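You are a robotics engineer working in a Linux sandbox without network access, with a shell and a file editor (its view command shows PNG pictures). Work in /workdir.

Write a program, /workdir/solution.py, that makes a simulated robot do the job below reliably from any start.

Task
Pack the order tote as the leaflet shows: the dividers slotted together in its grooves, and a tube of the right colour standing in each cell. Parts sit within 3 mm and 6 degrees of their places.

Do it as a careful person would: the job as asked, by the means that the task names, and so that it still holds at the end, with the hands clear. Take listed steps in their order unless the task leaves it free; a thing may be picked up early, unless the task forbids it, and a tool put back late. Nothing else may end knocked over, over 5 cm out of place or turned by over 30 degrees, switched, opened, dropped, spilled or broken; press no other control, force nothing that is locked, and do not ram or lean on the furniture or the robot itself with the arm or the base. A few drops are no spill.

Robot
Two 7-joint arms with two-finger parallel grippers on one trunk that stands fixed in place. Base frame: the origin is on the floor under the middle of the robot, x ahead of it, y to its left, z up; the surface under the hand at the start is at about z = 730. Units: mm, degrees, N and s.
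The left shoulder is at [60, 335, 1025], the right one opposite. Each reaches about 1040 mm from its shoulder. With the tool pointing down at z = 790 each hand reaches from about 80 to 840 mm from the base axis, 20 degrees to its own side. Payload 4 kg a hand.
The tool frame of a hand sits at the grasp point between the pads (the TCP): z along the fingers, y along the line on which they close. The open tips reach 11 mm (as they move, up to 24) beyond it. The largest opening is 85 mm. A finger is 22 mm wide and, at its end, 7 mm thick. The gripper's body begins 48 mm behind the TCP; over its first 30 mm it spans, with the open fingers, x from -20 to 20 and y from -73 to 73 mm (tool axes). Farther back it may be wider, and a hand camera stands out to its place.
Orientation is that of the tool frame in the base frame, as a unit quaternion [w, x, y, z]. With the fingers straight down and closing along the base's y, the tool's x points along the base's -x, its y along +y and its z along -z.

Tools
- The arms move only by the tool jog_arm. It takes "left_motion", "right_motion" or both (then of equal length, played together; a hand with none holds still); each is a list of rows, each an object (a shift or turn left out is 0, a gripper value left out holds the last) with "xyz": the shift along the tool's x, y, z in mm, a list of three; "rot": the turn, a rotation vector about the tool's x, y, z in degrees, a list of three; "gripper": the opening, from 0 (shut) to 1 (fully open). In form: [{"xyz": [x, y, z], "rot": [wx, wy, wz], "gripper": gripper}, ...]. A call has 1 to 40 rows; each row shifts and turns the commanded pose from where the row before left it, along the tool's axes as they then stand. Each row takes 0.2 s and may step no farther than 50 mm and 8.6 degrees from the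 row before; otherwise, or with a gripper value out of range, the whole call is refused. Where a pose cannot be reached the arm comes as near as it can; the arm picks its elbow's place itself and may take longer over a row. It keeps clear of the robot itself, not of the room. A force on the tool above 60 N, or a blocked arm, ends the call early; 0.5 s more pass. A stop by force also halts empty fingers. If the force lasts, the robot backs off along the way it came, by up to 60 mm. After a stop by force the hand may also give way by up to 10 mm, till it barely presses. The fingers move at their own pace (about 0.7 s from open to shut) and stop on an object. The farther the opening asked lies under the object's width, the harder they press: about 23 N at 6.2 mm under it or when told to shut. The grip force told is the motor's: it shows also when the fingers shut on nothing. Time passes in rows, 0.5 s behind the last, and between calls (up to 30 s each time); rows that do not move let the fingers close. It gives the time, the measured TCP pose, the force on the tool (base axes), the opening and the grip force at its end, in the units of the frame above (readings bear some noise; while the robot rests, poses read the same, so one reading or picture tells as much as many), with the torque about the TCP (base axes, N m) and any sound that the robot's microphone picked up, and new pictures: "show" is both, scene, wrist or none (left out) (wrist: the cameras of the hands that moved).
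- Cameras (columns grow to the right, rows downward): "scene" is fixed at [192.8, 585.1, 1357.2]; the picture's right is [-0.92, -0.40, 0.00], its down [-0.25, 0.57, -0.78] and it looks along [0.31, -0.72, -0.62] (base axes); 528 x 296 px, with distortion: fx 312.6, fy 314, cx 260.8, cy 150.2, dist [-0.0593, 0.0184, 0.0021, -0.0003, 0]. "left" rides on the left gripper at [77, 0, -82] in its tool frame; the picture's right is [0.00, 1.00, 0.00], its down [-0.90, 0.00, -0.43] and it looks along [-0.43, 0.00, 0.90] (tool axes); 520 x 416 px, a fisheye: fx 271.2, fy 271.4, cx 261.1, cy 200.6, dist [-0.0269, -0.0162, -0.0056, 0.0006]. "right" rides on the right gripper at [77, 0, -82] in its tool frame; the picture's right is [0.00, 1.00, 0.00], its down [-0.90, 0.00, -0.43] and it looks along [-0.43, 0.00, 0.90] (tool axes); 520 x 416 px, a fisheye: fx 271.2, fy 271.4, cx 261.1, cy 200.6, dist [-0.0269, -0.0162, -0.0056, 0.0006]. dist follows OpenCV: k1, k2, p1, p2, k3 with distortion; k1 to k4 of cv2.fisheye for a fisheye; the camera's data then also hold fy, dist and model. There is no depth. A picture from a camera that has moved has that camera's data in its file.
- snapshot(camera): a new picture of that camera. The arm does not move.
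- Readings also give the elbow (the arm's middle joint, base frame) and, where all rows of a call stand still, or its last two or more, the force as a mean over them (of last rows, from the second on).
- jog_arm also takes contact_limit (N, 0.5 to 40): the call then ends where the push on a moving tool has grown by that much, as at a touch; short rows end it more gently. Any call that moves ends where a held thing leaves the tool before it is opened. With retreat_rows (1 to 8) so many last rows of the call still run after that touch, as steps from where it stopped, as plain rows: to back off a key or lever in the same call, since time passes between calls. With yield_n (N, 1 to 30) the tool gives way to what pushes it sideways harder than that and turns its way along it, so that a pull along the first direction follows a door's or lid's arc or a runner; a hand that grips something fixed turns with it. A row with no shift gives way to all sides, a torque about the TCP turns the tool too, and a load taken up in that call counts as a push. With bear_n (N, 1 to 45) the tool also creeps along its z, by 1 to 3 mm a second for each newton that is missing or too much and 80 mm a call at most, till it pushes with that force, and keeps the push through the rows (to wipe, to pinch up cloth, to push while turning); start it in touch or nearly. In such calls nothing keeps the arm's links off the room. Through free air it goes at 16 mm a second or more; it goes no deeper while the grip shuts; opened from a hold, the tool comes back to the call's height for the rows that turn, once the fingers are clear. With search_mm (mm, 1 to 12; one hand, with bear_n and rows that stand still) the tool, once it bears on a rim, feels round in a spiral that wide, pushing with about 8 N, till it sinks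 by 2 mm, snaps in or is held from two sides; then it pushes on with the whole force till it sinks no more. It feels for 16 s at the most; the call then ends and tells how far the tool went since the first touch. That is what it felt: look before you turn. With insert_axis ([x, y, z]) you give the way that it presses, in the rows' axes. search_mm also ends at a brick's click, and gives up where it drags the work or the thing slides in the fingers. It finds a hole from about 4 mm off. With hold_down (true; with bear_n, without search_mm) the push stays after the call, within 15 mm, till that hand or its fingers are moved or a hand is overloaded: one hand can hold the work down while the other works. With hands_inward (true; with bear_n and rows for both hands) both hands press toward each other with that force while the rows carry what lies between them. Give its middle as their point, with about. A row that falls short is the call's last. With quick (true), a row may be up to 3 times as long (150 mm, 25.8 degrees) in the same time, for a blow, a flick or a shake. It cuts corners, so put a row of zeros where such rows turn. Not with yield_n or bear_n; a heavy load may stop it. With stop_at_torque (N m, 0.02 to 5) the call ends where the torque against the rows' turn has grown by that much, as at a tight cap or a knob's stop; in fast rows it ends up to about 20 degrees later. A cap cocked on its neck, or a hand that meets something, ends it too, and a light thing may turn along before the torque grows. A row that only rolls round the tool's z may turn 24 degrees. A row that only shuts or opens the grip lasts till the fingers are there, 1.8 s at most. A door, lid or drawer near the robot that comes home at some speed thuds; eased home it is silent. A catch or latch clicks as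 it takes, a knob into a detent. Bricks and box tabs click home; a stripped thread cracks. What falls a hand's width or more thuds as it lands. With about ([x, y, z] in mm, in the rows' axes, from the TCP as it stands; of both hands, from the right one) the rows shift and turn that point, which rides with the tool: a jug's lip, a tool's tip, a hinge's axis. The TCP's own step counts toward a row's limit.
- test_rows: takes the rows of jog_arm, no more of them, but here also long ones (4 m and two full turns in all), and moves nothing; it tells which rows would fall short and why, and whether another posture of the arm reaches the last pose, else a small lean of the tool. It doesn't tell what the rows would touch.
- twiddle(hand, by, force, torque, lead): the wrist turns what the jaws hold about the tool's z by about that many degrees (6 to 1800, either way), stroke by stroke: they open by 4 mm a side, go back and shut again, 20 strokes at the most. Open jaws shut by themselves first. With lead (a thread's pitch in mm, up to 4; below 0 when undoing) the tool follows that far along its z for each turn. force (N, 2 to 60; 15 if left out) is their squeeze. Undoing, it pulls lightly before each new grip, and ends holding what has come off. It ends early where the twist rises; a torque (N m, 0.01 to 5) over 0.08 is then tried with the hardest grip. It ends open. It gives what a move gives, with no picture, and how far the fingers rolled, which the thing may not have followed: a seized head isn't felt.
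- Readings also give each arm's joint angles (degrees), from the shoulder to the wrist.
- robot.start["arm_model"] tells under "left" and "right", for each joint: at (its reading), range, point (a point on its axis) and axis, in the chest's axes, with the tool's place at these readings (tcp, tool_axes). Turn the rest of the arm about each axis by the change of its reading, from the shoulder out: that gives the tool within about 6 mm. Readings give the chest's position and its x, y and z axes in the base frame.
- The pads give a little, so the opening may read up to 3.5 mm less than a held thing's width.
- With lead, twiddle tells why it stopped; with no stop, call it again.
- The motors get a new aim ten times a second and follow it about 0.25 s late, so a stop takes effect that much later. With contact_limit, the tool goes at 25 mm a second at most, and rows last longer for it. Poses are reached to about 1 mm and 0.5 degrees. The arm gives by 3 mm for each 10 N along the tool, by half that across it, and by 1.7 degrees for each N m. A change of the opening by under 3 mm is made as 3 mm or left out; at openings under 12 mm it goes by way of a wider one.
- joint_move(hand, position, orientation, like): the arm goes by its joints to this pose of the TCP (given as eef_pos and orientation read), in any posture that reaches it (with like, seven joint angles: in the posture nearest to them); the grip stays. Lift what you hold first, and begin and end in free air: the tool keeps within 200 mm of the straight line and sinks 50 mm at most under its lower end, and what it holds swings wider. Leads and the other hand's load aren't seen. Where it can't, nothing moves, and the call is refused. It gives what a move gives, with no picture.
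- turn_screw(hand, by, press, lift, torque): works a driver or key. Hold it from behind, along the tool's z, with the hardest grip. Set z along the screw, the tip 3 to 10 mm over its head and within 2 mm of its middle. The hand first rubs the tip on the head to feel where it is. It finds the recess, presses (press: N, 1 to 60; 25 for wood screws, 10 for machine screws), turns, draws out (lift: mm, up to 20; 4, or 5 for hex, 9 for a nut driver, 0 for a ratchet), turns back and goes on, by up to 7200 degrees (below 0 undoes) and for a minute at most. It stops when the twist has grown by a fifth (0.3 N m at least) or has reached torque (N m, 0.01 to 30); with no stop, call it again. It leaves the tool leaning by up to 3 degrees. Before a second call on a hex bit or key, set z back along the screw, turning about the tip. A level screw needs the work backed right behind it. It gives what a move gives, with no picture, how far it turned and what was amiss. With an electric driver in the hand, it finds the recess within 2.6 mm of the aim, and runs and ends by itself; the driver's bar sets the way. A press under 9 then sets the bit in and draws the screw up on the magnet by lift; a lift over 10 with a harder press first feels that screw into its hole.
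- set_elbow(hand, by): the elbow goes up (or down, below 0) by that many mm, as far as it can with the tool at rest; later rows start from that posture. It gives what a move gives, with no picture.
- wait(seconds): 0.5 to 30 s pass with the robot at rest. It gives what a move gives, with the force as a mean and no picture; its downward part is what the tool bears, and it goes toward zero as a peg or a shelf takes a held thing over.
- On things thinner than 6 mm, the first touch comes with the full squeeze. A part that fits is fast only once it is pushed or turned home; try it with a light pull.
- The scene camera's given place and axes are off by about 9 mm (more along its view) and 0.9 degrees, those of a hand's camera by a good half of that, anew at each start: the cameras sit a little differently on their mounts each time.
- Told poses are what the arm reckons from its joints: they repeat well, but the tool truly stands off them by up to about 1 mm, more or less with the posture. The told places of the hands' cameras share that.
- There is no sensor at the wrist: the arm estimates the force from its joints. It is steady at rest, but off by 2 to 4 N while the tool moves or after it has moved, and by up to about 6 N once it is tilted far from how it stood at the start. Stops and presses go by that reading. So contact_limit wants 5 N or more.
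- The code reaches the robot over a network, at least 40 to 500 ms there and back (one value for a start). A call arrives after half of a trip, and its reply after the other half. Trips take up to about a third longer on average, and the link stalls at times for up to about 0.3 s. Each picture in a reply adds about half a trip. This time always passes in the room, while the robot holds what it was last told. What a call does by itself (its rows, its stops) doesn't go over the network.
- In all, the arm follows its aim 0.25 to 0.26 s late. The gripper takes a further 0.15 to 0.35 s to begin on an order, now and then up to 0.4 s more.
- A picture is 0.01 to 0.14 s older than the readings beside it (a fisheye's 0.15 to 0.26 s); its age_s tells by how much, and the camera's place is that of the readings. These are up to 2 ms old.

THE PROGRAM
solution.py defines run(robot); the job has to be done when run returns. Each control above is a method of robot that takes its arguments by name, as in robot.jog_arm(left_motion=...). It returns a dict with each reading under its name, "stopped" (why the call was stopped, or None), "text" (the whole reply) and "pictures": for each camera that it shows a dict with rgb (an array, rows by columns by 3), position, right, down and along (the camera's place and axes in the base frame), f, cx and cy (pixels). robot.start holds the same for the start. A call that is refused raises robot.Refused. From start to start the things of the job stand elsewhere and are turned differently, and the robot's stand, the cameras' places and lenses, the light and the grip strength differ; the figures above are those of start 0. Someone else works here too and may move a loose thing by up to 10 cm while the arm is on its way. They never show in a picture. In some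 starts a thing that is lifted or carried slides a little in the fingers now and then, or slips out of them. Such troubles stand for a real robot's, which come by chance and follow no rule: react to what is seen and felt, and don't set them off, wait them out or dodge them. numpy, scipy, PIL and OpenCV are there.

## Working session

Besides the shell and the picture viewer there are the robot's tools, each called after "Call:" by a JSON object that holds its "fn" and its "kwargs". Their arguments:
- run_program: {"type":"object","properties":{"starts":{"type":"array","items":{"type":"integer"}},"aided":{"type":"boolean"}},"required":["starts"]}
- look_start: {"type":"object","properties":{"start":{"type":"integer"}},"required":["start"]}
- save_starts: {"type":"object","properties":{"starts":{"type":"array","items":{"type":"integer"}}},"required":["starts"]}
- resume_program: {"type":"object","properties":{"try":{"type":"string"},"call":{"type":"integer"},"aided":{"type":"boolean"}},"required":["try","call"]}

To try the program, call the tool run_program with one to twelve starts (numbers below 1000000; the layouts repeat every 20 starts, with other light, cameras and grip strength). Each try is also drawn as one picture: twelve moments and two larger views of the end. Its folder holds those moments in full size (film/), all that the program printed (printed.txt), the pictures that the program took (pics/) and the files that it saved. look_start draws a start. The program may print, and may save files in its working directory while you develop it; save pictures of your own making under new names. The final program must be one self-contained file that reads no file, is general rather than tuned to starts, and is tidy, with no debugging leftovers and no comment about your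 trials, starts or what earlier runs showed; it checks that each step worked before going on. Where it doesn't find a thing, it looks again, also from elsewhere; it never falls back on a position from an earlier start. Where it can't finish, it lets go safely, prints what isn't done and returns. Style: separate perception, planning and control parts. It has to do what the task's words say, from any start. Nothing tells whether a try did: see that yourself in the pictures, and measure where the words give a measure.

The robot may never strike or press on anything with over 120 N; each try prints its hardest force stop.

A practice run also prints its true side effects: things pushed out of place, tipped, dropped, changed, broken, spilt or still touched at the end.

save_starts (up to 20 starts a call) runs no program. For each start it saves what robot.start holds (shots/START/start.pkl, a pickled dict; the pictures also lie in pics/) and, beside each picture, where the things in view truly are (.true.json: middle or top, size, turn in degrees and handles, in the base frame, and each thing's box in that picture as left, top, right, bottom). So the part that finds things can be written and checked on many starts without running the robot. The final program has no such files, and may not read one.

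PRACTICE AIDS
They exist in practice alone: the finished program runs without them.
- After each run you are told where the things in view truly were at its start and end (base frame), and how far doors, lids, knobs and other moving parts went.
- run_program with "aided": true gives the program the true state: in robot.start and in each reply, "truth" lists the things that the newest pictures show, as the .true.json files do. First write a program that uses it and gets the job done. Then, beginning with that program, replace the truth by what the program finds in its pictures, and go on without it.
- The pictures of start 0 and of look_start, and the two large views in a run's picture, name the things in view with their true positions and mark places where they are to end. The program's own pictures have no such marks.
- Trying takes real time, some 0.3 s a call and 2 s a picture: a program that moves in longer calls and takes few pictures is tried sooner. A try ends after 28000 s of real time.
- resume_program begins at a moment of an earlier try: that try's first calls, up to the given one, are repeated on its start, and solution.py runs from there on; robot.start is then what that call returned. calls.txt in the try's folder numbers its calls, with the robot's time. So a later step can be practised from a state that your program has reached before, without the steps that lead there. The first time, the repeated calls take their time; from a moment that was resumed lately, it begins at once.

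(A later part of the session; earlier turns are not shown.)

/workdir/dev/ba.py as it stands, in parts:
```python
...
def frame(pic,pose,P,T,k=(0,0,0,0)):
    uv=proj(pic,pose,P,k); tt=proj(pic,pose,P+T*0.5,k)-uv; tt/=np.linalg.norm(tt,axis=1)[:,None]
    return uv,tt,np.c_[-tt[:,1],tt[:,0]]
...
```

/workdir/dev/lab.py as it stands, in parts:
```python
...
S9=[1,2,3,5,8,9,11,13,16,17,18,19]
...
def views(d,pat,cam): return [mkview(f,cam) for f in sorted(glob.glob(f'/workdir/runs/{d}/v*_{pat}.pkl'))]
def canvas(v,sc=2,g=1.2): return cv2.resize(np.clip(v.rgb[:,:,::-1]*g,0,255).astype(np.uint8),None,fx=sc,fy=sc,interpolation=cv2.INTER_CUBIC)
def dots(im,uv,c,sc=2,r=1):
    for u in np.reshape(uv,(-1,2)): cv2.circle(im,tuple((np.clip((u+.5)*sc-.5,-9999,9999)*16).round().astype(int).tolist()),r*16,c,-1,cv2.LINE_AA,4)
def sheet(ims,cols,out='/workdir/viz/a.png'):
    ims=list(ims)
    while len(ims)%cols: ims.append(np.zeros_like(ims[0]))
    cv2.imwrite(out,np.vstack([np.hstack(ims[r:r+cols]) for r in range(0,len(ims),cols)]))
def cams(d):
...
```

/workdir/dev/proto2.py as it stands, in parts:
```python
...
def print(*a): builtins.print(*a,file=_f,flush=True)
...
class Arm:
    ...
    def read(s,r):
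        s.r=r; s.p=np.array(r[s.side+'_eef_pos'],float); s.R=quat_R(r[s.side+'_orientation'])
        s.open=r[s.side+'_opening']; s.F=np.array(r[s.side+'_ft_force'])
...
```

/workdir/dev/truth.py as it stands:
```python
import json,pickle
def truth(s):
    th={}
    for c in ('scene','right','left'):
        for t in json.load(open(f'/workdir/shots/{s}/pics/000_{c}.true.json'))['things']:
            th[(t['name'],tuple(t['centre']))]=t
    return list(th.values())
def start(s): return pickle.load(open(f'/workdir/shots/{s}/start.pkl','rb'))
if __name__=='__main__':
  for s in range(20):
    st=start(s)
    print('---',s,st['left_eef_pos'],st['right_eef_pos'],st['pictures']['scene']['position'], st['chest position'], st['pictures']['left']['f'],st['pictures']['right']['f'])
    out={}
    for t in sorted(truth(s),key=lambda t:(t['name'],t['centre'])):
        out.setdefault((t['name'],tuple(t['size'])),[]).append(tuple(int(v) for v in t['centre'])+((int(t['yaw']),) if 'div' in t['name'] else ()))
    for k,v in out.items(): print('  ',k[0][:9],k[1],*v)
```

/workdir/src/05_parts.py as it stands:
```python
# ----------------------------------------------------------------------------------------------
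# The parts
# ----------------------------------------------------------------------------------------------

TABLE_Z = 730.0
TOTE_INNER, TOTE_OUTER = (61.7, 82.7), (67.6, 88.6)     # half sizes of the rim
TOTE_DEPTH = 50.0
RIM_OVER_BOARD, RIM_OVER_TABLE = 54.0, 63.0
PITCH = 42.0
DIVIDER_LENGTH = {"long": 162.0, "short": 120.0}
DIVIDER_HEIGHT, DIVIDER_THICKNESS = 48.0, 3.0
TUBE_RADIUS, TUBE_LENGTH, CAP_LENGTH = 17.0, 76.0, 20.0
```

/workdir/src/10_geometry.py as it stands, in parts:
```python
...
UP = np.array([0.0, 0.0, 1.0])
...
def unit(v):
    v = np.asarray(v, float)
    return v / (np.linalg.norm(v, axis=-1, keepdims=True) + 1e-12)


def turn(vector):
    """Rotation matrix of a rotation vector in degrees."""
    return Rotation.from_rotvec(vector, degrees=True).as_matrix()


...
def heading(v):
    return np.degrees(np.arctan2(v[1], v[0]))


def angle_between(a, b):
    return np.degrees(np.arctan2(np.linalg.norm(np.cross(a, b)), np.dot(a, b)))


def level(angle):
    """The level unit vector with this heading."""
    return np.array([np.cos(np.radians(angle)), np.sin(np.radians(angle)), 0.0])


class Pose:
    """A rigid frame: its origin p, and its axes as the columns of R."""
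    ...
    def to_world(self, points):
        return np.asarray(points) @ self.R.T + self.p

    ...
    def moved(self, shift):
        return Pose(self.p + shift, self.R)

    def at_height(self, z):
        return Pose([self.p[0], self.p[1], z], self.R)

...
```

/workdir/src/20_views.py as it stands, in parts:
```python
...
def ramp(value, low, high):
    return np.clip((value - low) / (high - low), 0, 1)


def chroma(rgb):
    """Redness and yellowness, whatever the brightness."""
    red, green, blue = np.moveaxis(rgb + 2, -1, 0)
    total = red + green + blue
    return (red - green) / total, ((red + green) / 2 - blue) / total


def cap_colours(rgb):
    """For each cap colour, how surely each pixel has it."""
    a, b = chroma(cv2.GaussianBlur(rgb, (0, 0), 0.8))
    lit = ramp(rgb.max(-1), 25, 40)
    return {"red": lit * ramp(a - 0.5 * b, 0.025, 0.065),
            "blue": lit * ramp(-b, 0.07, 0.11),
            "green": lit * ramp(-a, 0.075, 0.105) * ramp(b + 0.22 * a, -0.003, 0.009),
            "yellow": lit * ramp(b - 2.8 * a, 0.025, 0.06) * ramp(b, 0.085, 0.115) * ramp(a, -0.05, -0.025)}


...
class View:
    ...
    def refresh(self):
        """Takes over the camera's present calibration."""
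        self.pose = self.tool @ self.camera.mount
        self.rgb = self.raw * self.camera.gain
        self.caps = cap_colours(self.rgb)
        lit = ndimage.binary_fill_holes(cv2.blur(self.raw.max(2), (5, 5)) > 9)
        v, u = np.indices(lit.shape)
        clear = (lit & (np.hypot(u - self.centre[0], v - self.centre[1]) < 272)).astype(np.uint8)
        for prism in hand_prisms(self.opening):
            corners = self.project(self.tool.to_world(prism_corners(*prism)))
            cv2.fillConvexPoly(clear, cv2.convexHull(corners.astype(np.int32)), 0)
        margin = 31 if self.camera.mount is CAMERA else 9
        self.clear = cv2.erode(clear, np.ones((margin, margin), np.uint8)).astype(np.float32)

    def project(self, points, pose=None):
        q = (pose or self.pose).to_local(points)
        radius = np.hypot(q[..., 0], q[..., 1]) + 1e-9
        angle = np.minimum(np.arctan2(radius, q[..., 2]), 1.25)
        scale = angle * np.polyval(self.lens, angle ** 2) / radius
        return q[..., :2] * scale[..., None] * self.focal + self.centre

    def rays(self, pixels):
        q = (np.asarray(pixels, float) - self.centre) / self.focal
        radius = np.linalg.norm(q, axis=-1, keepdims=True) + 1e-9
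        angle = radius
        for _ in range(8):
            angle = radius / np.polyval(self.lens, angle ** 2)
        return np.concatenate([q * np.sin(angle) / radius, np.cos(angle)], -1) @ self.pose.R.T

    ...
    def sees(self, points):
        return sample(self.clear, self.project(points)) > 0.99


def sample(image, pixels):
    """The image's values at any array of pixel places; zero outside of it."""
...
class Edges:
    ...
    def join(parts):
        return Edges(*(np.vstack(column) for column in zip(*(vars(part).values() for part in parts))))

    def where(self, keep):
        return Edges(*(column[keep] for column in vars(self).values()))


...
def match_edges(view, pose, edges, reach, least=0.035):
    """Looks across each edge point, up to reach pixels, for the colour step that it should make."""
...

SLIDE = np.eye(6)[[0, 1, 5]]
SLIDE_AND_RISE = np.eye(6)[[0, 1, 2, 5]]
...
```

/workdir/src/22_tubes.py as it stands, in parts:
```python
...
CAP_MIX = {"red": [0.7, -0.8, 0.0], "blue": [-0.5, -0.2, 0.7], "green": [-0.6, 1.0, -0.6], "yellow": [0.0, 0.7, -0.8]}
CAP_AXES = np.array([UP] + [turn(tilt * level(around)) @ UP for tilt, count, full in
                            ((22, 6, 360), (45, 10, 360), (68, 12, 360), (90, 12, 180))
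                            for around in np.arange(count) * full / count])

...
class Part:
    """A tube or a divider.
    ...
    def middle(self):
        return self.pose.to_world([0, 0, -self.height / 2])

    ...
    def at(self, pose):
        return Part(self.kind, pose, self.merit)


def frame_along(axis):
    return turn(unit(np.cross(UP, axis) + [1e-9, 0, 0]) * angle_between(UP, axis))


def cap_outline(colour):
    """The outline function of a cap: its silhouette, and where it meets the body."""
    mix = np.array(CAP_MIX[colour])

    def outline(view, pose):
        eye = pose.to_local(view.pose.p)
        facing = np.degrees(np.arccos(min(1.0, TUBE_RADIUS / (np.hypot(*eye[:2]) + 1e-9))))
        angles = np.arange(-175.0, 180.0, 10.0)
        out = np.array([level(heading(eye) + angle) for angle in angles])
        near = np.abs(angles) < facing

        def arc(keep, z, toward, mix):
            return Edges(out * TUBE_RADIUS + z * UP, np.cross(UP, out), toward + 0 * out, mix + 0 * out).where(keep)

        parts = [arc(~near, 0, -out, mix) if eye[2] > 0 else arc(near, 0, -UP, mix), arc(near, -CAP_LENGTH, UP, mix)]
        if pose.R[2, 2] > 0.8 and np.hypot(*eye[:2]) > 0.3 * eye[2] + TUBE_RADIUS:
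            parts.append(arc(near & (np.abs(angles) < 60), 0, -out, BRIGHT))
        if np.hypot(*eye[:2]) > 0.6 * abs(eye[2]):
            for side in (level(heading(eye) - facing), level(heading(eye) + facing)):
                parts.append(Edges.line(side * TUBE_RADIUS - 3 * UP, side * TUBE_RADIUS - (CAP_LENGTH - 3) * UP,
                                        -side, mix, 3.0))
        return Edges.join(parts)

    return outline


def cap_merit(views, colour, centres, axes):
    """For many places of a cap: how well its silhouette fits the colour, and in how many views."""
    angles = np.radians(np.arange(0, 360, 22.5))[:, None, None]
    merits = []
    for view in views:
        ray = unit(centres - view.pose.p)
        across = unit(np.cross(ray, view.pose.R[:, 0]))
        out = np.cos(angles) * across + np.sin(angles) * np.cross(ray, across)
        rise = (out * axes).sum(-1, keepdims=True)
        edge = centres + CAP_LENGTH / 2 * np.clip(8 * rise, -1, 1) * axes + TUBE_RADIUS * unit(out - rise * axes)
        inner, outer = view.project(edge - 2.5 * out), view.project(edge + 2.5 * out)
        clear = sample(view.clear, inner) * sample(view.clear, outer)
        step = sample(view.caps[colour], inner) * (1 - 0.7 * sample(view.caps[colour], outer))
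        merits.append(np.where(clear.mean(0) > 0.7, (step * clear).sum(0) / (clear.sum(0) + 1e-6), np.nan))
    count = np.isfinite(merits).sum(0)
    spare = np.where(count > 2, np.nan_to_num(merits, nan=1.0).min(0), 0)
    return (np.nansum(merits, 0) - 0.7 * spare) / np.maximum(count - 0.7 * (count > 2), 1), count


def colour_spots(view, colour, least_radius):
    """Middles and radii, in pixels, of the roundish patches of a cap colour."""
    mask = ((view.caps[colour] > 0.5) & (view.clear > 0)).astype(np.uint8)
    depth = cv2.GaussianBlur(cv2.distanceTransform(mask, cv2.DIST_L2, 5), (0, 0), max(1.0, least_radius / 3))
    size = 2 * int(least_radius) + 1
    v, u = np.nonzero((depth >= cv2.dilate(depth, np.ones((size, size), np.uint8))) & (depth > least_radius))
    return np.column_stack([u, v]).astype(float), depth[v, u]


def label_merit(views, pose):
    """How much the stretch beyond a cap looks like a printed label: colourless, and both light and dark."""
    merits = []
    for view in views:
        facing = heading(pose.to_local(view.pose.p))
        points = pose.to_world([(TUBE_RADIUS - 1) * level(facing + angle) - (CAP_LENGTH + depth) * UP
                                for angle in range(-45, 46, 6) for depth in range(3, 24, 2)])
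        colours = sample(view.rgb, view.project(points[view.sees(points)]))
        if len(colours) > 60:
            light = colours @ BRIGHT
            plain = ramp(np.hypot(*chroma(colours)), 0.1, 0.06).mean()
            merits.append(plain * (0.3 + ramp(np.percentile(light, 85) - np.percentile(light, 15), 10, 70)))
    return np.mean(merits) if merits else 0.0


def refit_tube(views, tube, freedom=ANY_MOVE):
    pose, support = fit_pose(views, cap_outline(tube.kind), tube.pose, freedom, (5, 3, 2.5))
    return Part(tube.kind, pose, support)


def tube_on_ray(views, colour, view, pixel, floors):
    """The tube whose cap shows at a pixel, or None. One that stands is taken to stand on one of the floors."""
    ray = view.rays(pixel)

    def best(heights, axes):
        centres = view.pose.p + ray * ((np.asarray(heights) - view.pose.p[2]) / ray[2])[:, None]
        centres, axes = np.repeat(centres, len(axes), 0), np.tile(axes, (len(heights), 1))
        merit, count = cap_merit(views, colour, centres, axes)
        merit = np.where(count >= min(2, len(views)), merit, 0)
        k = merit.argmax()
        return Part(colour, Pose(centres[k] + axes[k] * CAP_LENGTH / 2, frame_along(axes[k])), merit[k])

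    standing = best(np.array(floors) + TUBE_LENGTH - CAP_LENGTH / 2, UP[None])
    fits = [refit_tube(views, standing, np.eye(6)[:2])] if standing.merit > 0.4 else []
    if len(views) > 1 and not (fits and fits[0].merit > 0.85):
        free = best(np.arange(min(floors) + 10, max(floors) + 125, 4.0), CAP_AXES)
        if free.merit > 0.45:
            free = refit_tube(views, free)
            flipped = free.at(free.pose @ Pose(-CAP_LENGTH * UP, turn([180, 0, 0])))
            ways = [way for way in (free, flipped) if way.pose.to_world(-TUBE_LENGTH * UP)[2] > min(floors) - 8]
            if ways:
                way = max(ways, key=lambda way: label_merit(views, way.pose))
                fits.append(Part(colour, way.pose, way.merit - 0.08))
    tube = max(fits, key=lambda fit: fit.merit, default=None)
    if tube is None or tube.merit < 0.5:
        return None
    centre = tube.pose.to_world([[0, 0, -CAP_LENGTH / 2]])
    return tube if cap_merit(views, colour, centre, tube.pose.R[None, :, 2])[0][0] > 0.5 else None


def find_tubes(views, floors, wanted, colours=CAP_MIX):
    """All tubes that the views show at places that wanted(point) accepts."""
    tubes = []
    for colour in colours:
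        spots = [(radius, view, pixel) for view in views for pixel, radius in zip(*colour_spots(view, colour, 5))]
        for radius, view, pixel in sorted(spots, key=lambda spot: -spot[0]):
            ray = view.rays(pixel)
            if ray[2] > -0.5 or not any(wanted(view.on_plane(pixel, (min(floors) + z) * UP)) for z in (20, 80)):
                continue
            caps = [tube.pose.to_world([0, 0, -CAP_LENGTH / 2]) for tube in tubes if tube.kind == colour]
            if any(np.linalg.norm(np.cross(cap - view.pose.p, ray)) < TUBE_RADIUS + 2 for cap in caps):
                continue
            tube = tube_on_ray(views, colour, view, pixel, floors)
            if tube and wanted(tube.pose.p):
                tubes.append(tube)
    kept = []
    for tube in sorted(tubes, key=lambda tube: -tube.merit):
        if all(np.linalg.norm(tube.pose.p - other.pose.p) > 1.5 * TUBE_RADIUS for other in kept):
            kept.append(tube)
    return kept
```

```bash
cd /workdir && cat > /tmp/t.py <<'E'
exec(open('/workdir/dev/lab.py').read())
from truth import truth
ims=[]; out=[]
for s in S9:
    d=f'009_start{s}'; C=cams(d); c=C['l']; vs=views(d,'l_over',c)+views(d,'l_cal',c); X=[]
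    for u in truth(s):
        if 'tube' not in u['name'] or u['tilt']: continue
        col=u['name'].split()[0]; P=Pose(np.array(u['centre'])+[0,0,38])
        ms=[match_edges(v,P,cap_outline(col)(v,P),5) for v in vs]
        def res(x):
            return np.concatenate([((m.view.project(P.p+x[:3]+m.points*[x[3]/17,x[3]/17,x[4]/CAP_LENGTH])-m.pixels)*m.normals).sum(1) for m in ms])
        X.append(least_squares(res,[0,0,0,17,20.],loss='soft_l1',f_scale=.5).x)
    print(s,np.median(X,0),np.std(X,0))
    if s in (1,9,18):
        for v in vs[1:3]:
            im=canvas(v,1.5)
            for k,col in (('red',(255,0,255)),('green',(0,255,0)),('blue',(255,255,0)),('yellow',(0,0,255))):
                cs,_=cv2.findContours((cv2.resize(v.caps[k],None,fx=1.5,fy=1.5)>.5).astype(np.uint8),cv2.RETR_LIST,cv2.CHAIN_APPROX_NONE); cv2.drawContours(im,cs,-1,col,1)
            ims.append(im[:440])
sheet(ims,2)
E
python3 /tmp/t.py
```

```text
1 [-0.15  0.57  0.   16.23 18.56] [0.3  0.27 0.21 0.07 0.44]
2 [-1.09  0.63  0.36 16.23 18.46] [0.48 0.31 0.28 0.06 0.39]
3 [-0.7   0.08 -0.46 16.33 18.47] [0.24 0.32 0.28 0.12 0.47]
5 [-0.84  0.01 -0.4  16.21 18.32] [0.25 0.32 0.16 0.1  0.45]
8 [-0.65  0.47  0.1  16.28 18.45] [0.26 0.33 0.11 0.1  0.46]
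9 [ 0.67  0.28 -0.34 16.33 18.43] [0.26 0.35 0.11 0.15 0.48]
11 [-0.12  0.01 -0.08 16.32 18.5 ] [0.23 0.25 0.24 0.09 0.51]
13 [-0.94 -0.17 -0.11 16.28 18.72] [0.33 0.37 0.23 0.12 0.44]
16 [-0.17 -0.44 -1.43 16.26 18.95] [0.28 0.34 0.32 0.08 0.37]
17 [-0.39 -0.01 -0.29 16.17 18.38] [0.31 0.48 0.29 0.1  0.43]
18 [-0.69  0.09  0.   16.16 18.36] [0.37 0.55 0.19 0.13 0.43]
19 [ 0.95  0.48 -1.51 16.34 18.61] [0.28 0.3  0.16 0.11 0.5 ]
```

View /workdir/viz/a.png

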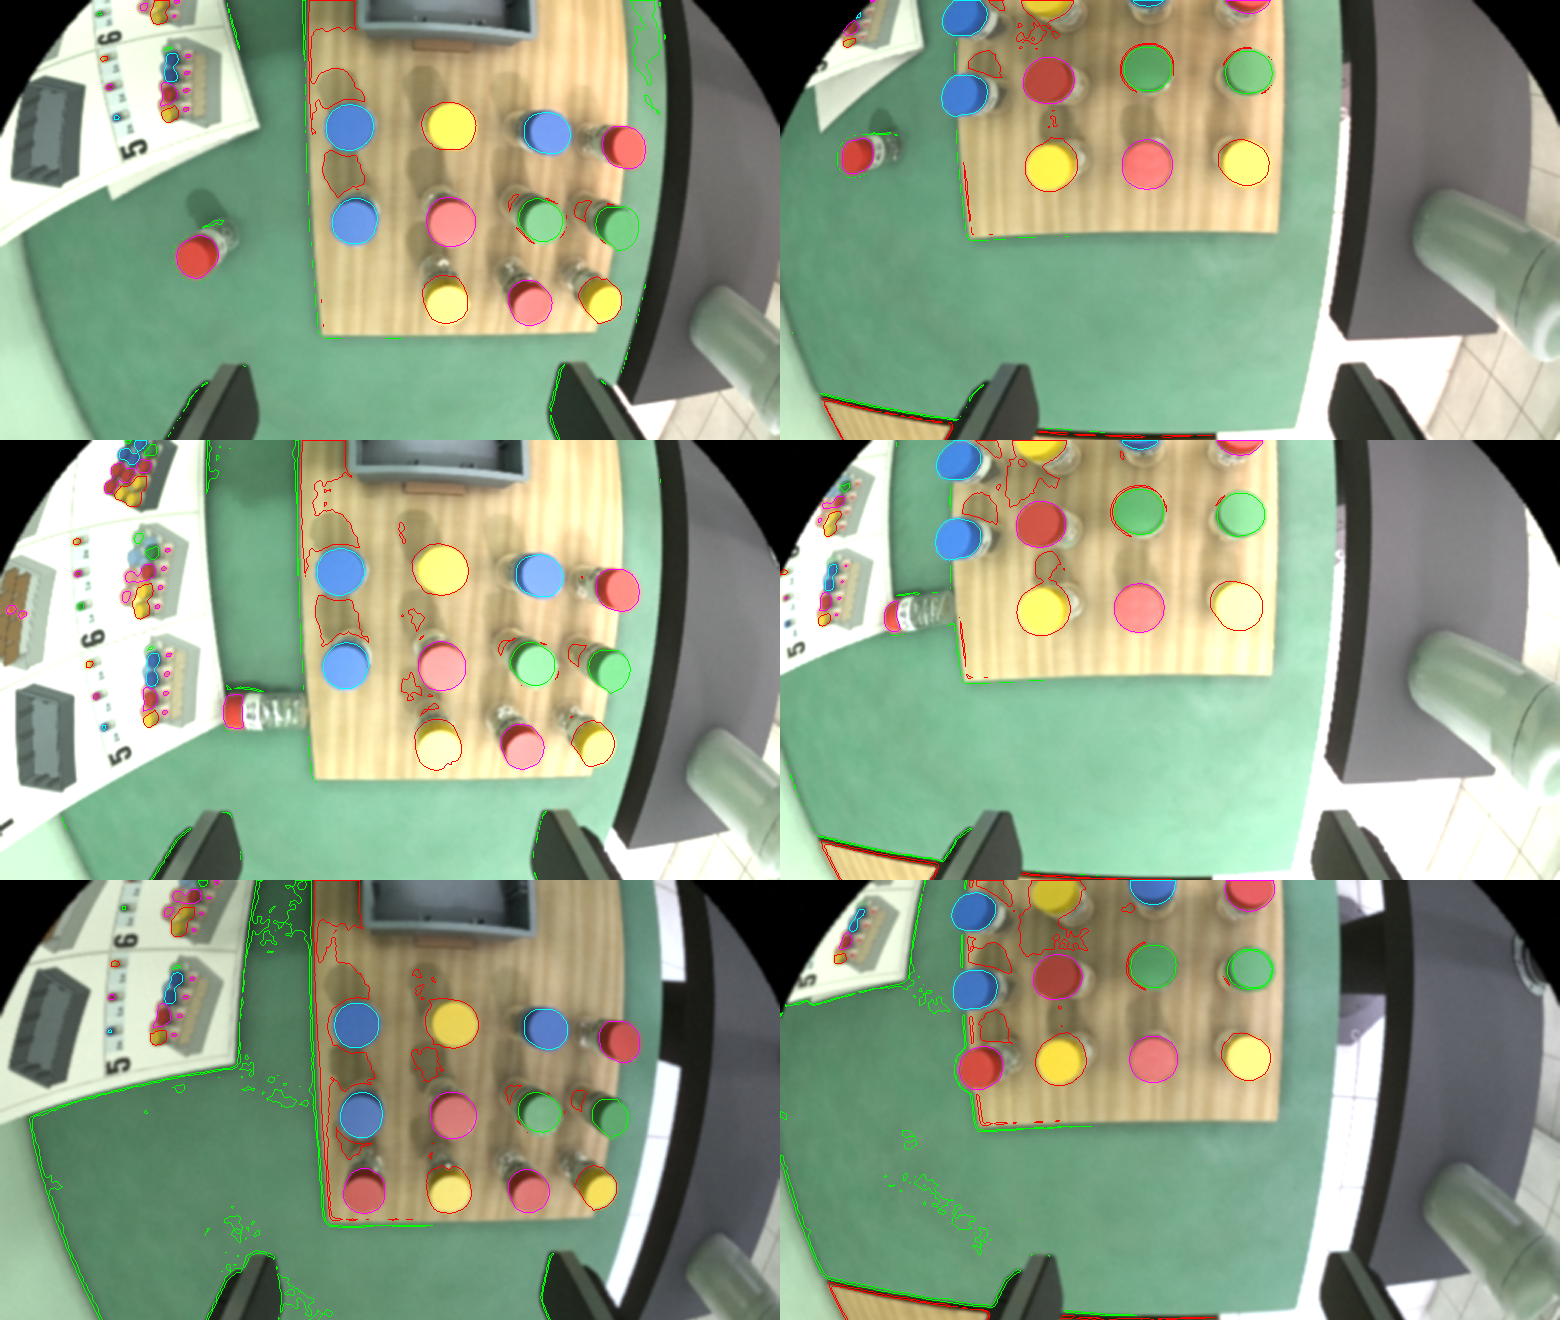

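```bash
cd /workdir && python3 - <<'E'
p='src/05_parts.py'; s=open(p).read()
s=s.replace("TUBE_RADIUS, TUBE_LENGTH, CAP_LENGTH = 17.0, 76.0, 20.0","TUBE_RADIUS, TUBE_LENGTH = 17.0, 76.0\nCAP_RADIUS, CAP_LENGTH = 16.3, 18.5"); open(p,'w').write(s)
p='src/22_tubes.py'; s=open(p).read()
a=s.index('def cap_outline'); b=s.index('def colour_spots')
s=s[:a]+s[a:b].replace('TUBE_RADIUS','CAP_RADIUS')+s[b:]
s=s.replace("colour_spots(view, colour, 5)","colour_spots(view, colour, 4)").replace("(TUBE_RADIUS - 1) * level","CAP_RADIUS * level")
open(p,'w').write(s)
p='src/20_views.py'; s=open(p).read()
s=s.replace('''    return {"red"''','''    vivid = np.maximum(ramp(b, 0.19, 0.23), ramp(b, 0.085, 0.115) * ramp(rgb[..., 1], 155, 185))
    return {"red"''').replace("ramp(b, 0.085, 0.115) * ramp(a, -0.05, -0.025)}","ramp(a, -0.05, -0.025) * vivid}")
open(p,'w').write(s)
E
cat > dev/t_tubes.py <<'E'
exec(open('/workdir/dev/lab.py').read())
from truth import truth
for s in S9:
    d=f'009_start{s}'; C=cams(d); c=C['l']; vs=views(d,'l_over',c); z=c.tote.p[2]; t0=time.time()
    tb=find_tubes(vs,[z-63,z-54],lambda p:np.linalg.norm(p[:2]-c.tote.p[:2])<480); dt=time.time()-t0
    tr=[t for t in truth(s) if 'tube' in t['name']]; errs=[]; odd=[]
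    for t in tb:
        e=min(((t.middle-u['centre']) for u in tr if u['name'].startswith(t.kind)),key=np.linalg.norm)
        if np.linalg.norm(e)<5 and t.tilt<1: errs.append([*e,t.merit])
        elif not(t.kind=='green' and t.tilt==0): odd.append(f'{t.kind} {t.middle.round()} ax{t.pose.R[:,2].round(2)} {t.merit:.2f};')
    errs=np.array(errs); print(s,len(tb),'%.1fs'%dt,'max',np.abs(errs[:,:3]).max(0),'minmerit %.2f'%errs[:,3].min(),*odd)
E
python3 dev/t_tubes.py
```

```text
1 12 0.3s max [0.61 1.01 0.02] minmerit 0.93 red [648. 238. 768.] ax[ 0.02 -0.01  1.  ] 0.91;
2 12 0.4s max [1.13 1.34 0.2 ] minmerit 0.89 red [644. 289. 767.] ax[ 0.03 -0.    1.  ] 0.88;
3 12 0.3s max [1.05 0.51 0.06] minmerit 0.93
5 12 0.3s max [1.02 0.58 0.45] minmerit 0.91
8 12 0.3s max [0.46 1.08 0.11] minmerit 0.88
9 11 0.3s max [1.25 0.8  0.15] minmerit 0.92
11 12 0.5s max [0.68 0.57 0.13] minmerit 0.93
13 12 0.3s max [0.85 0.76 0.29] minmerit 0.96 red [612. 279. 766.] ax[0.04 0.   1.  ] 0.89; blue [369. 192. 777.] ax[ 0.   -0.14  0.99] 0.78;
16 12 0.4s max [0.7  1.12 1.13] minmerit 0.92
17 12 0.3s max [0.53 0.69 0.14] minmerit 0.94
18 12 0.4s max [0.68 1.22 0.01] minmerit 0.88
19 12 0.3s max [1.54 0.79 0.54] minmerit 0.96 blue [372. 139. 774.] ax[-0.03 -0.02  1.  ] 0.87;
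```

```bash
cd /workdir && cat > /tmp/t.py <<'E'
exec(open('/workdir/dev/lab.py').read())
ims=[]
for s,col,P in ((9,'red',Pose([633,267,747],frame_along([1,0,0]))),(13,'blue',Pose([369,188,815]))):
    d=f'009_start{s}'; c=cams(d)['l']; vs=views(d,'l_over',c)
    t=refit_tube(vs,Part(col,P)); print(t.pose.p,t.pose.R[:,2],t.merit,[cap_merit([v],col,t.pose.to_world([[0,0,-9]]),t.pose.R[None,:,2])[0] for v in vs],label_merit(vs,t.pose),label_merit(vs,t.pose@Pose(-CAP_LENGTH*UP,turn([180,0,0]))))
    for v in vs:
        u=v.project(P.p); sp,r=colour_spots(v,col,4); print('  ',u,[(a,b) for a,b in zip(sp,r) if np.linalg.norm(a-u)<25])
        im=canvas(v,6,1); m=match_edges(v,P,cap_outline(col)(v,P),4); dots(im,v.project(P.to_world(cap_outline(col)(v,P).points)),(255,255,255),6,2); dots(im,m.pixels,(0,0,0),6,2)
        ims.append(cv2.getRectSubPix(im,(420,420),tuple(map(float,u*6))))
sheet(ims,4)
E
python3 /tmp/t.py
```

```text
[632.8  265.74 745.99] [ 1.    0.02 -0.07] 0.8804347826086957 [array([0.42]), array([0.55]), array([0.48]), array([0.56])] 1.1605317767075298 1.09470844431645
   [103.41 240.68] []
   [154.08 181.83] [(array([155., 182.]), np.float32(6.002101))]
   [ 75.17 118.69] [(array([ 73., 119.]), np.float32(4.037578))]
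   [142.97  30.36] [(array([144.,  31.]), np.float32(6.032122))]
[369.09 187.8  814.98] [-0.03  0.    1.  ] 0.9482758620689655 [array([1.]), array([1.]), array([0.]), array([0.])] 0.6075256620512145 0.0
   [241.3  188.66] [(array([242., 186.]), np.float32(12.091864))]
   [355.28  98.88] [(array([353.,  98.]), np.float32(12.372479))]
   [237.7    2.27] [(array([238.,   0.]), np.float32(14.328878))]
   [347.31 -58.33] []
```

View /workdir/viz/a.png

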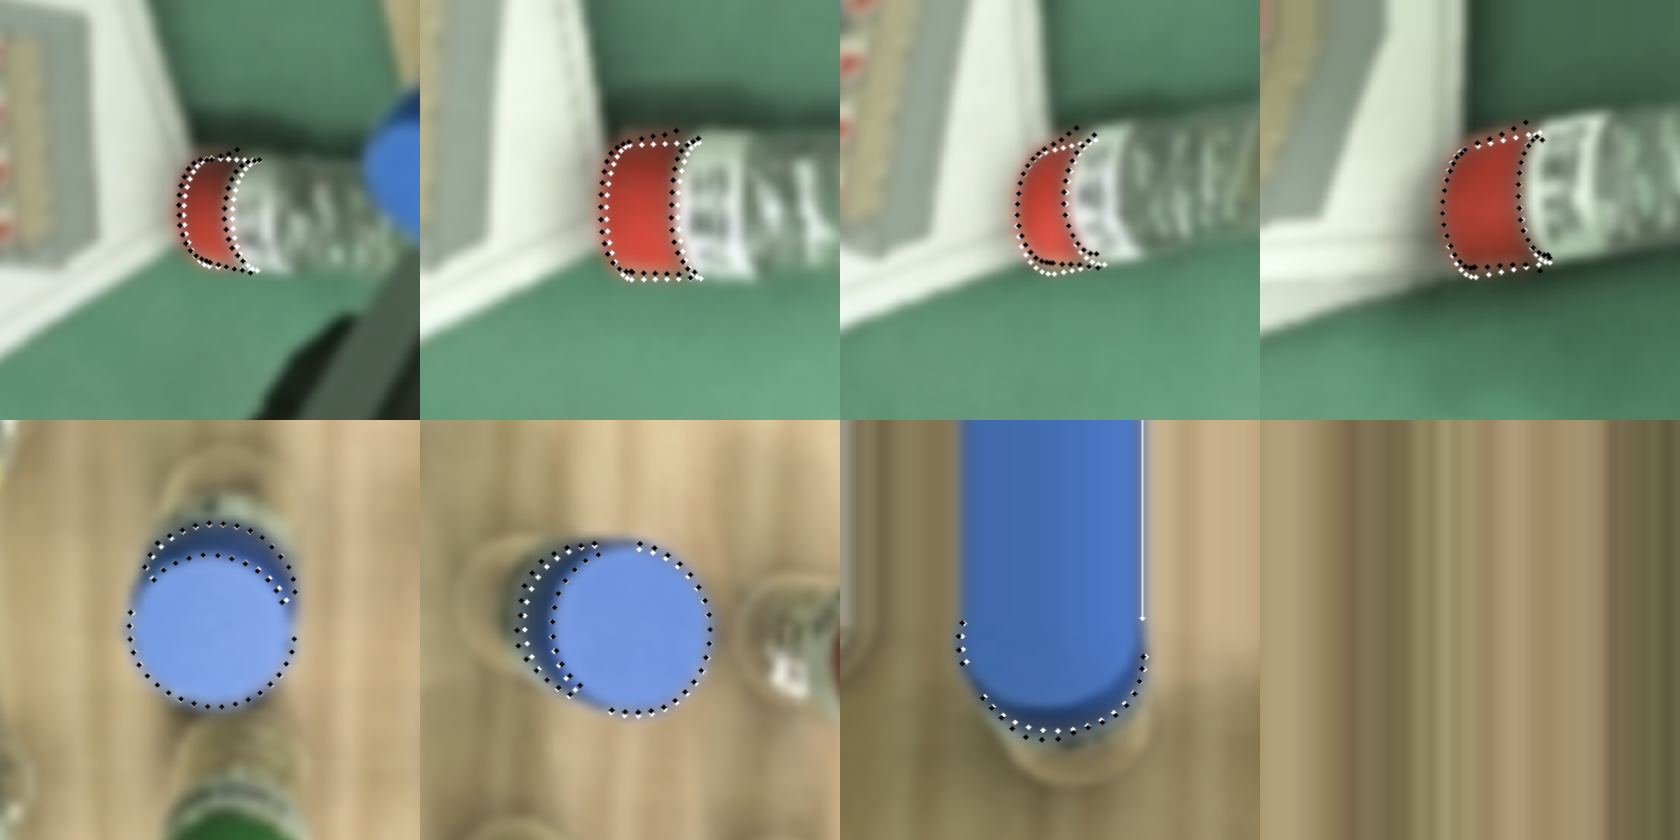

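```bash
cd /workdir && python3 - <<'E'
p='src/22_tubes.py'; s=open(p).read()
a=s.index('def cap_merit'); b=s.index('def colour_spots')
s=s[:a]+'''def cap_merit(views, colour, tops, axes):
    """For many places of a cap: how well its outline fits the colour, and in how many views."""
    angles = np.radians(np.arange(-77, 78, 22))[:, None, None]
    merits = []
    for view in views:
        back = unit(view.pose.p - tops)
        across = unit(np.cross(axes, back) + 1e-6 * view.pose.R[:, 0])
        near, upward = np.cos(angles) * np.cross(across, axes), np.cos(angles) * np.cross(back, across)
        across = np.sin(angles) * across
        end_in_sight = np.sign((back * axes).sum(1, keepdims=True))
        edge = tops + np.vstack([CAP_RADIUS * (across - end_in_sight * near),
                                 CAP_RADIUS * (across + near) - CAP_LENGTH * axes])
        out = np.vstack([across + upward, across - upward])
        inner, outer = view.project(edge - 2.5 * out), view.project(edge + 2.5 * out)
        clear = sample(view.clear, inner) * sample(view.clear, outer)
        step = sample(view.caps[colour], inner) * (1 - 0.7 * sample(view.caps[colour], outer))
        merits.append(np.where(clear.mean(0) > 0.7, (step * clear).sum(0) / (clear.sum(0) + 1e-6), np.nan))
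    count = np.isfinite(merits).sum(0)
    spare = np.where(count > 2, np.nan_to_num(merits, nan=1.0).min(0), 0)
    return (np.nansum(merits, 0) - 0.7 * spare) / np.maximum(count - 0.7 * (count > 2), 1), count


'''+s[b:]
s=s.replace('''CAP_AXES = np.array([UP] + [turn(tilt * level(around)) @ UP for tilt, count, full in
                            ((22, 6, 360), (45, 10, 360), (68, 12, 360), (90, 12, 180))
                            for around in np.arange(count) * full / count])''','''CAP_AXES = np.array([turn(tilt * level(around)) @ UP
                     for tilt, count in ((0, 1), (22, 6), (45, 10), (68, 14), (90, 20), (115, 12), (145, 8))
                     for around in np.arange(count) * 360 / count])''')
s=s.replace("range(3, 24, 2)","range(2, 16, 2)")
a=s.index('def tube_on_ray'); b=s.index('def find_tubes')
s=s[:a]+'''def tube_on_ray(views, colour, view, pixel, floors):
    """The tube whose cap shows at a pixel, or None. One that stands is taken to stand on one of the floors."""
    ray, tops = view.rays(pixel), np.array(floors) + TUBE_LENGTH

    def best(heights, axes):
        centres = view.pose.p + ray * ((heights - view.pose.p[2]) / ray[2])[:, None]
        centres, axes = np.repeat(centres, len(axes), 0), np.tile(axes, (len(heights), 1))
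        places = centres + axes * CAP_LENGTH / 2
        merit, count = cap_merit(views, colour, places, axes)
        k = np.argmax(merit * (count >= min(2, len(views))) * ((places - TUBE_LENGTH * axes)[:, 2] > min(floors) - 8))
        return Part(colour, Pose(places[k], frame_along(axes[k])), merit[k])

    def stood(place):
        return refit_tube(views, Part(colour, Pose(place).at_height(tops[np.abs(tops - place[2]).argmin()])), SHIFT)

    guess = best(tops - CAP_LENGTH / 2, UP[None])
    fits = [stood(guess.pose.p)] if guess.merit > 0.4 else []
    if len(views) > 1 and not (fits and fits[0].merit > 0.85):
        guess = best(np.arange(min(floors) + 10, max(floors) + 125, 4.0), CAP_AXES)
        if guess.merit > 0.45:
            free = refit_tube(views, guess)
            flipped = refit_tube(views, free.at(free.pose @ Pose(-CAP_LENGTH * UP, turn([180, 0, 0]))))
            free = max(free, flipped, key=lambda way: way.merit + 0.3 * label_merit(views, way.pose)
                       - (way.pose.to_world(-TUBE_LENGTH * UP)[2] < min(floors) - 8))
            on_floor = free.tilt < 8 and np.abs(tops - free.pose.p[2]).min() < 3.5
            fits.append(stood(free.pose.p) if on_floor else Part(colour, free.pose, free.merit - 0.08))
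    tube = max(fits, key=lambda fit: fit.merit, default=None)
    if tube and tube.merit > 0.5 and cap_merit(views, colour, tube.pose.p[None], tube.pose.R[None, :, 2])[0] > 0.5:
        return tube
    return None


'''+s[b:]
open(p,'w').write(s)
p='src/20_views.py'; s=open(p).read()
s=s.replace("SLIDE = np.eye(6)[[0, 1, 5]]","SHIFT = np.eye(6)[[0, 1]]\nSLIDE = np.eye(6)[[0, 1, 5]]")
s=s.replace('''np.uint8)).astype(np.float32)
''','''np.uint8)).astype(np.float32)
        self.clear[:3] = self.clear[-3:] = self.clear[:, :3] = self.clear[:, -3:] = 0
''')
open(p,'w').write(s)
E
python3 dev/t_tubes.py
```

```text
1 12 0.3s max [0.61 1.01 0.02] minmerit 0.93
2 12 0.5s max [1.22 1.34 0.2 ] minmerit 0.89
3 12 0.3s max [1.05 0.51 0.06] minmerit 0.94
5 12 0.3s max [1.02 0.58 0.45] minmerit 0.91
8 12 0.3s max [0.47 1.08 0.11] minmerit 0.89
9 12 0.3s max [1.26 0.8  0.15] minmerit 0.92 red [595. 265. 748.] ax[ 1.    0.02 -0.06] 0.81;
11 12 0.7s max [0.71 0.56 0.13] minmerit 0.93
13 12 0.2s max [1.65 0.76 0.29] minmerit 0.91
16 12 0.4s max [0.71 1.12 1.13] minmerit 0.92
17 12 0.3s max [0.54 0.69 0.14] minmerit 0.94
18 12 0.4s max [0.65 1.22 0.01] minmerit 0.88
19 12 0.3s max [1.99 0.79 0.54] minmerit 0.82
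```

```bash
cd /workdir && cat > src/23_leaflet.py <<'E'
# ----------------------------------------------------------------------------------------------
# Perception: the leaflet
# ----------------------------------------------------------------------------------------------


@dataclass
class Leaflet:
    """The colours of its plan by row (far to near) and column (left to right), and the room that its stand takes."""

    rows: list
    frame: Pose
    half_size: np.ndarray


def printed_dots(view, colour):
    """Rays through the middles of the small patches of a colour."""
    mask = ((view.caps[colour] > 0.5) & (view.clear > 0)).astype(np.uint8)
    _, _, stats, middles = cv2.connectedComponentsWithStats(cv2.morphologyEx(mask, cv2.MORPH_OPEN, np.ones((3, 3))))
    area, box = stats[:, 4], stats[:, 2] * stats[:, 3]
    return view.rays(middles[(area > 25) & (area < 1500) & (area > 0.5 * box)].reshape(-1, 2))


def dots_in_space(views):
    """Every point at which two views may show the same dot, and its colour."""
    points, colours = [np.zeros((0, 3))], []
    for colour in CAP_MIX:
        rays = [printed_dots(view, colour) for view in views]
        for (first, a), (second, b) in itertools.combinations(zip(views, rays), 2):
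            base, a, b = second.pose.p - first.pose.p, a[:, None], b[None]
            normal = np.cross(a, b)
            square = (normal ** 2).sum(-1) + 1e-9
            reach = (np.cross(base, b) * normal).sum(-1) / square
            meet = (np.abs(normal @ base) < 2.5 * np.sqrt(square)) & (square > 0.04) & (reach > 120) & (reach < 600)
            points.append((first.pose.p + reach[..., None] * a)[meet])
            colours += [colour] * len(points[-1])
    return np.vstack(points), np.array(colours)


def find_plan(points):
    """Indices of twelve points that form a small square lattice of three level rows of four, the top row first."""
    tree, best = cKDTree(points), (0.15, None)
    for i, j in tree.query_pairs(100.0):
        if np.cross(points[i], points[j])[2] > 0:
            i, j = j, i
        step = (points[j] - points[i]) / 3
        pitch = np.linalg.norm(step)
        if pitch < 12 or abs(step[2]) > 0.08 * pitch:
            continue
        drops = (points - points[i]) / 2
        square = (np.abs(np.linalg.norm(drops, axis=1) - pitch) < 0.1 * pitch) & (np.abs(drops @ step) < 0.1 * pitch ** 2)
        for drop in drops[square & (drops[:, 2] < -0.3 * pitch)]:
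            misses, members = tree.query([points[i] + row * drop + column * step
                                          for row in range(3) for column in range(4)])
            if misses.max() / pitch < best[0]:
                best = misses.max() / pitch, members
    return best[1]


def read_leaflet(views, table_z):
    """Reads the leaflet's picture from above, or gives None."""
    points, colours = dots_in_space(views)
    members = find_plan(points) if len(points) >= 12 else None
    if members is None:
        return None
    dots = points[members].reshape(3, 4, 3)
    right = unit((dots[:, -1] - dots[:, 0]).sum(0) * [1, 1, 0])
    normal = unit(np.cross(right, (dots[0] - dots[-1]).sum(0)))
    sheet = Pose(dots.mean((0, 1)), np.column_stack([right, np.cross(normal, right), normal]))
    sheet = sheet.moved(sheet.R[:, 1] * (table_z - sheet.p[2]) / sheet.R[2, 1])
    across = np.arange(-500.0, 500.0, 2.0)
    strip = sheet.to_world(np.stack(np.broadcast_arrays(across[:, None], np.arange(10.0, 130.0, 4.0), 0.0), -1))
    whiteness = []
    for view in views:
        colours_seen = sample(view.rgb, view.project(strip))
        white = (np.hypot(*chroma(colours_seen)) < 0.055) & (colours_seen @ BRIGHT > 90)
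        whiteness.append(np.where(view.sees(strip).mean(1) > 0.5, white.mean(1), 1.0))
    runs, _ = ndimage.label(ndimage.uniform_filter1d(np.min(whiteness, 0), 5) > 0.2)
    width = across[runs == runs[len(across) // 2]]
    half_size = np.array([np.ptp(width) / 2, 160.0, 70.0])
    return Leaflet(colours[members].reshape(3, 4).tolist(),
                   Pose(sheet.to_world([width.mean(), 145.0, -70.0]), sheet.R), half_size)


E
cat > /tmp/t.py <<'E'
exec(open('/workdir/dev/lab.py').read())
ims=[]
for s in S9:
    d=f'009_start{s}'; c=cams(d)['r']; vs=views(d,'r_leaf',c); t0=time.time()
    L=read_leaflet(vs,730)
    if L is None: print(s,'NONE',len(dots_in_space(vs)[0])); ims.append(canvas(vs[-1],1)); continue
    print(s,' '.join(''.join(k[0] for k in r) for r in L.rows),'%.2fs'%(time.time()-t0),L.half_size[0]*2,'lean %.1f'%angle_between(L.frame.R[:,1],UP),'turn %.1f'%heading(L.frame.R[:,0]),[(L.frame.to_world([k*L.half_size[0],-145,70])-c.tote.p)[:2].round() for k in (-1,1)])
    v=vs[0]; im=canvas(v,1,1); h=L.half_size
    for a,b in (((-1,-1),(1,-1)),((-1,-1),(-1,1)),((1,-1),(1,1)),((-1,1),(1,1))): dots(im,v.project(L.frame.to_world(np.linspace([*a,1],[*b,1],40)*[h[0],145,70])),(0,0,255),1)
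    ims.append(im)
sheet(ims,4)
E
python3 /tmp/t.py
```

```text
1 NONE 56
2 NONE 44
3 NONE 38
5 NONE 39
8 NONE 82
9 rrbg yrbb yyrg 0.01s 422.0 lean 30.3 turn -87.8 [array([196., 304.]), array([ 213., -117.])]
11 NONE 48
13 NONE 72
16 NONE 31
17 NONE 43
18 NONE 41
19 NONE 41
```

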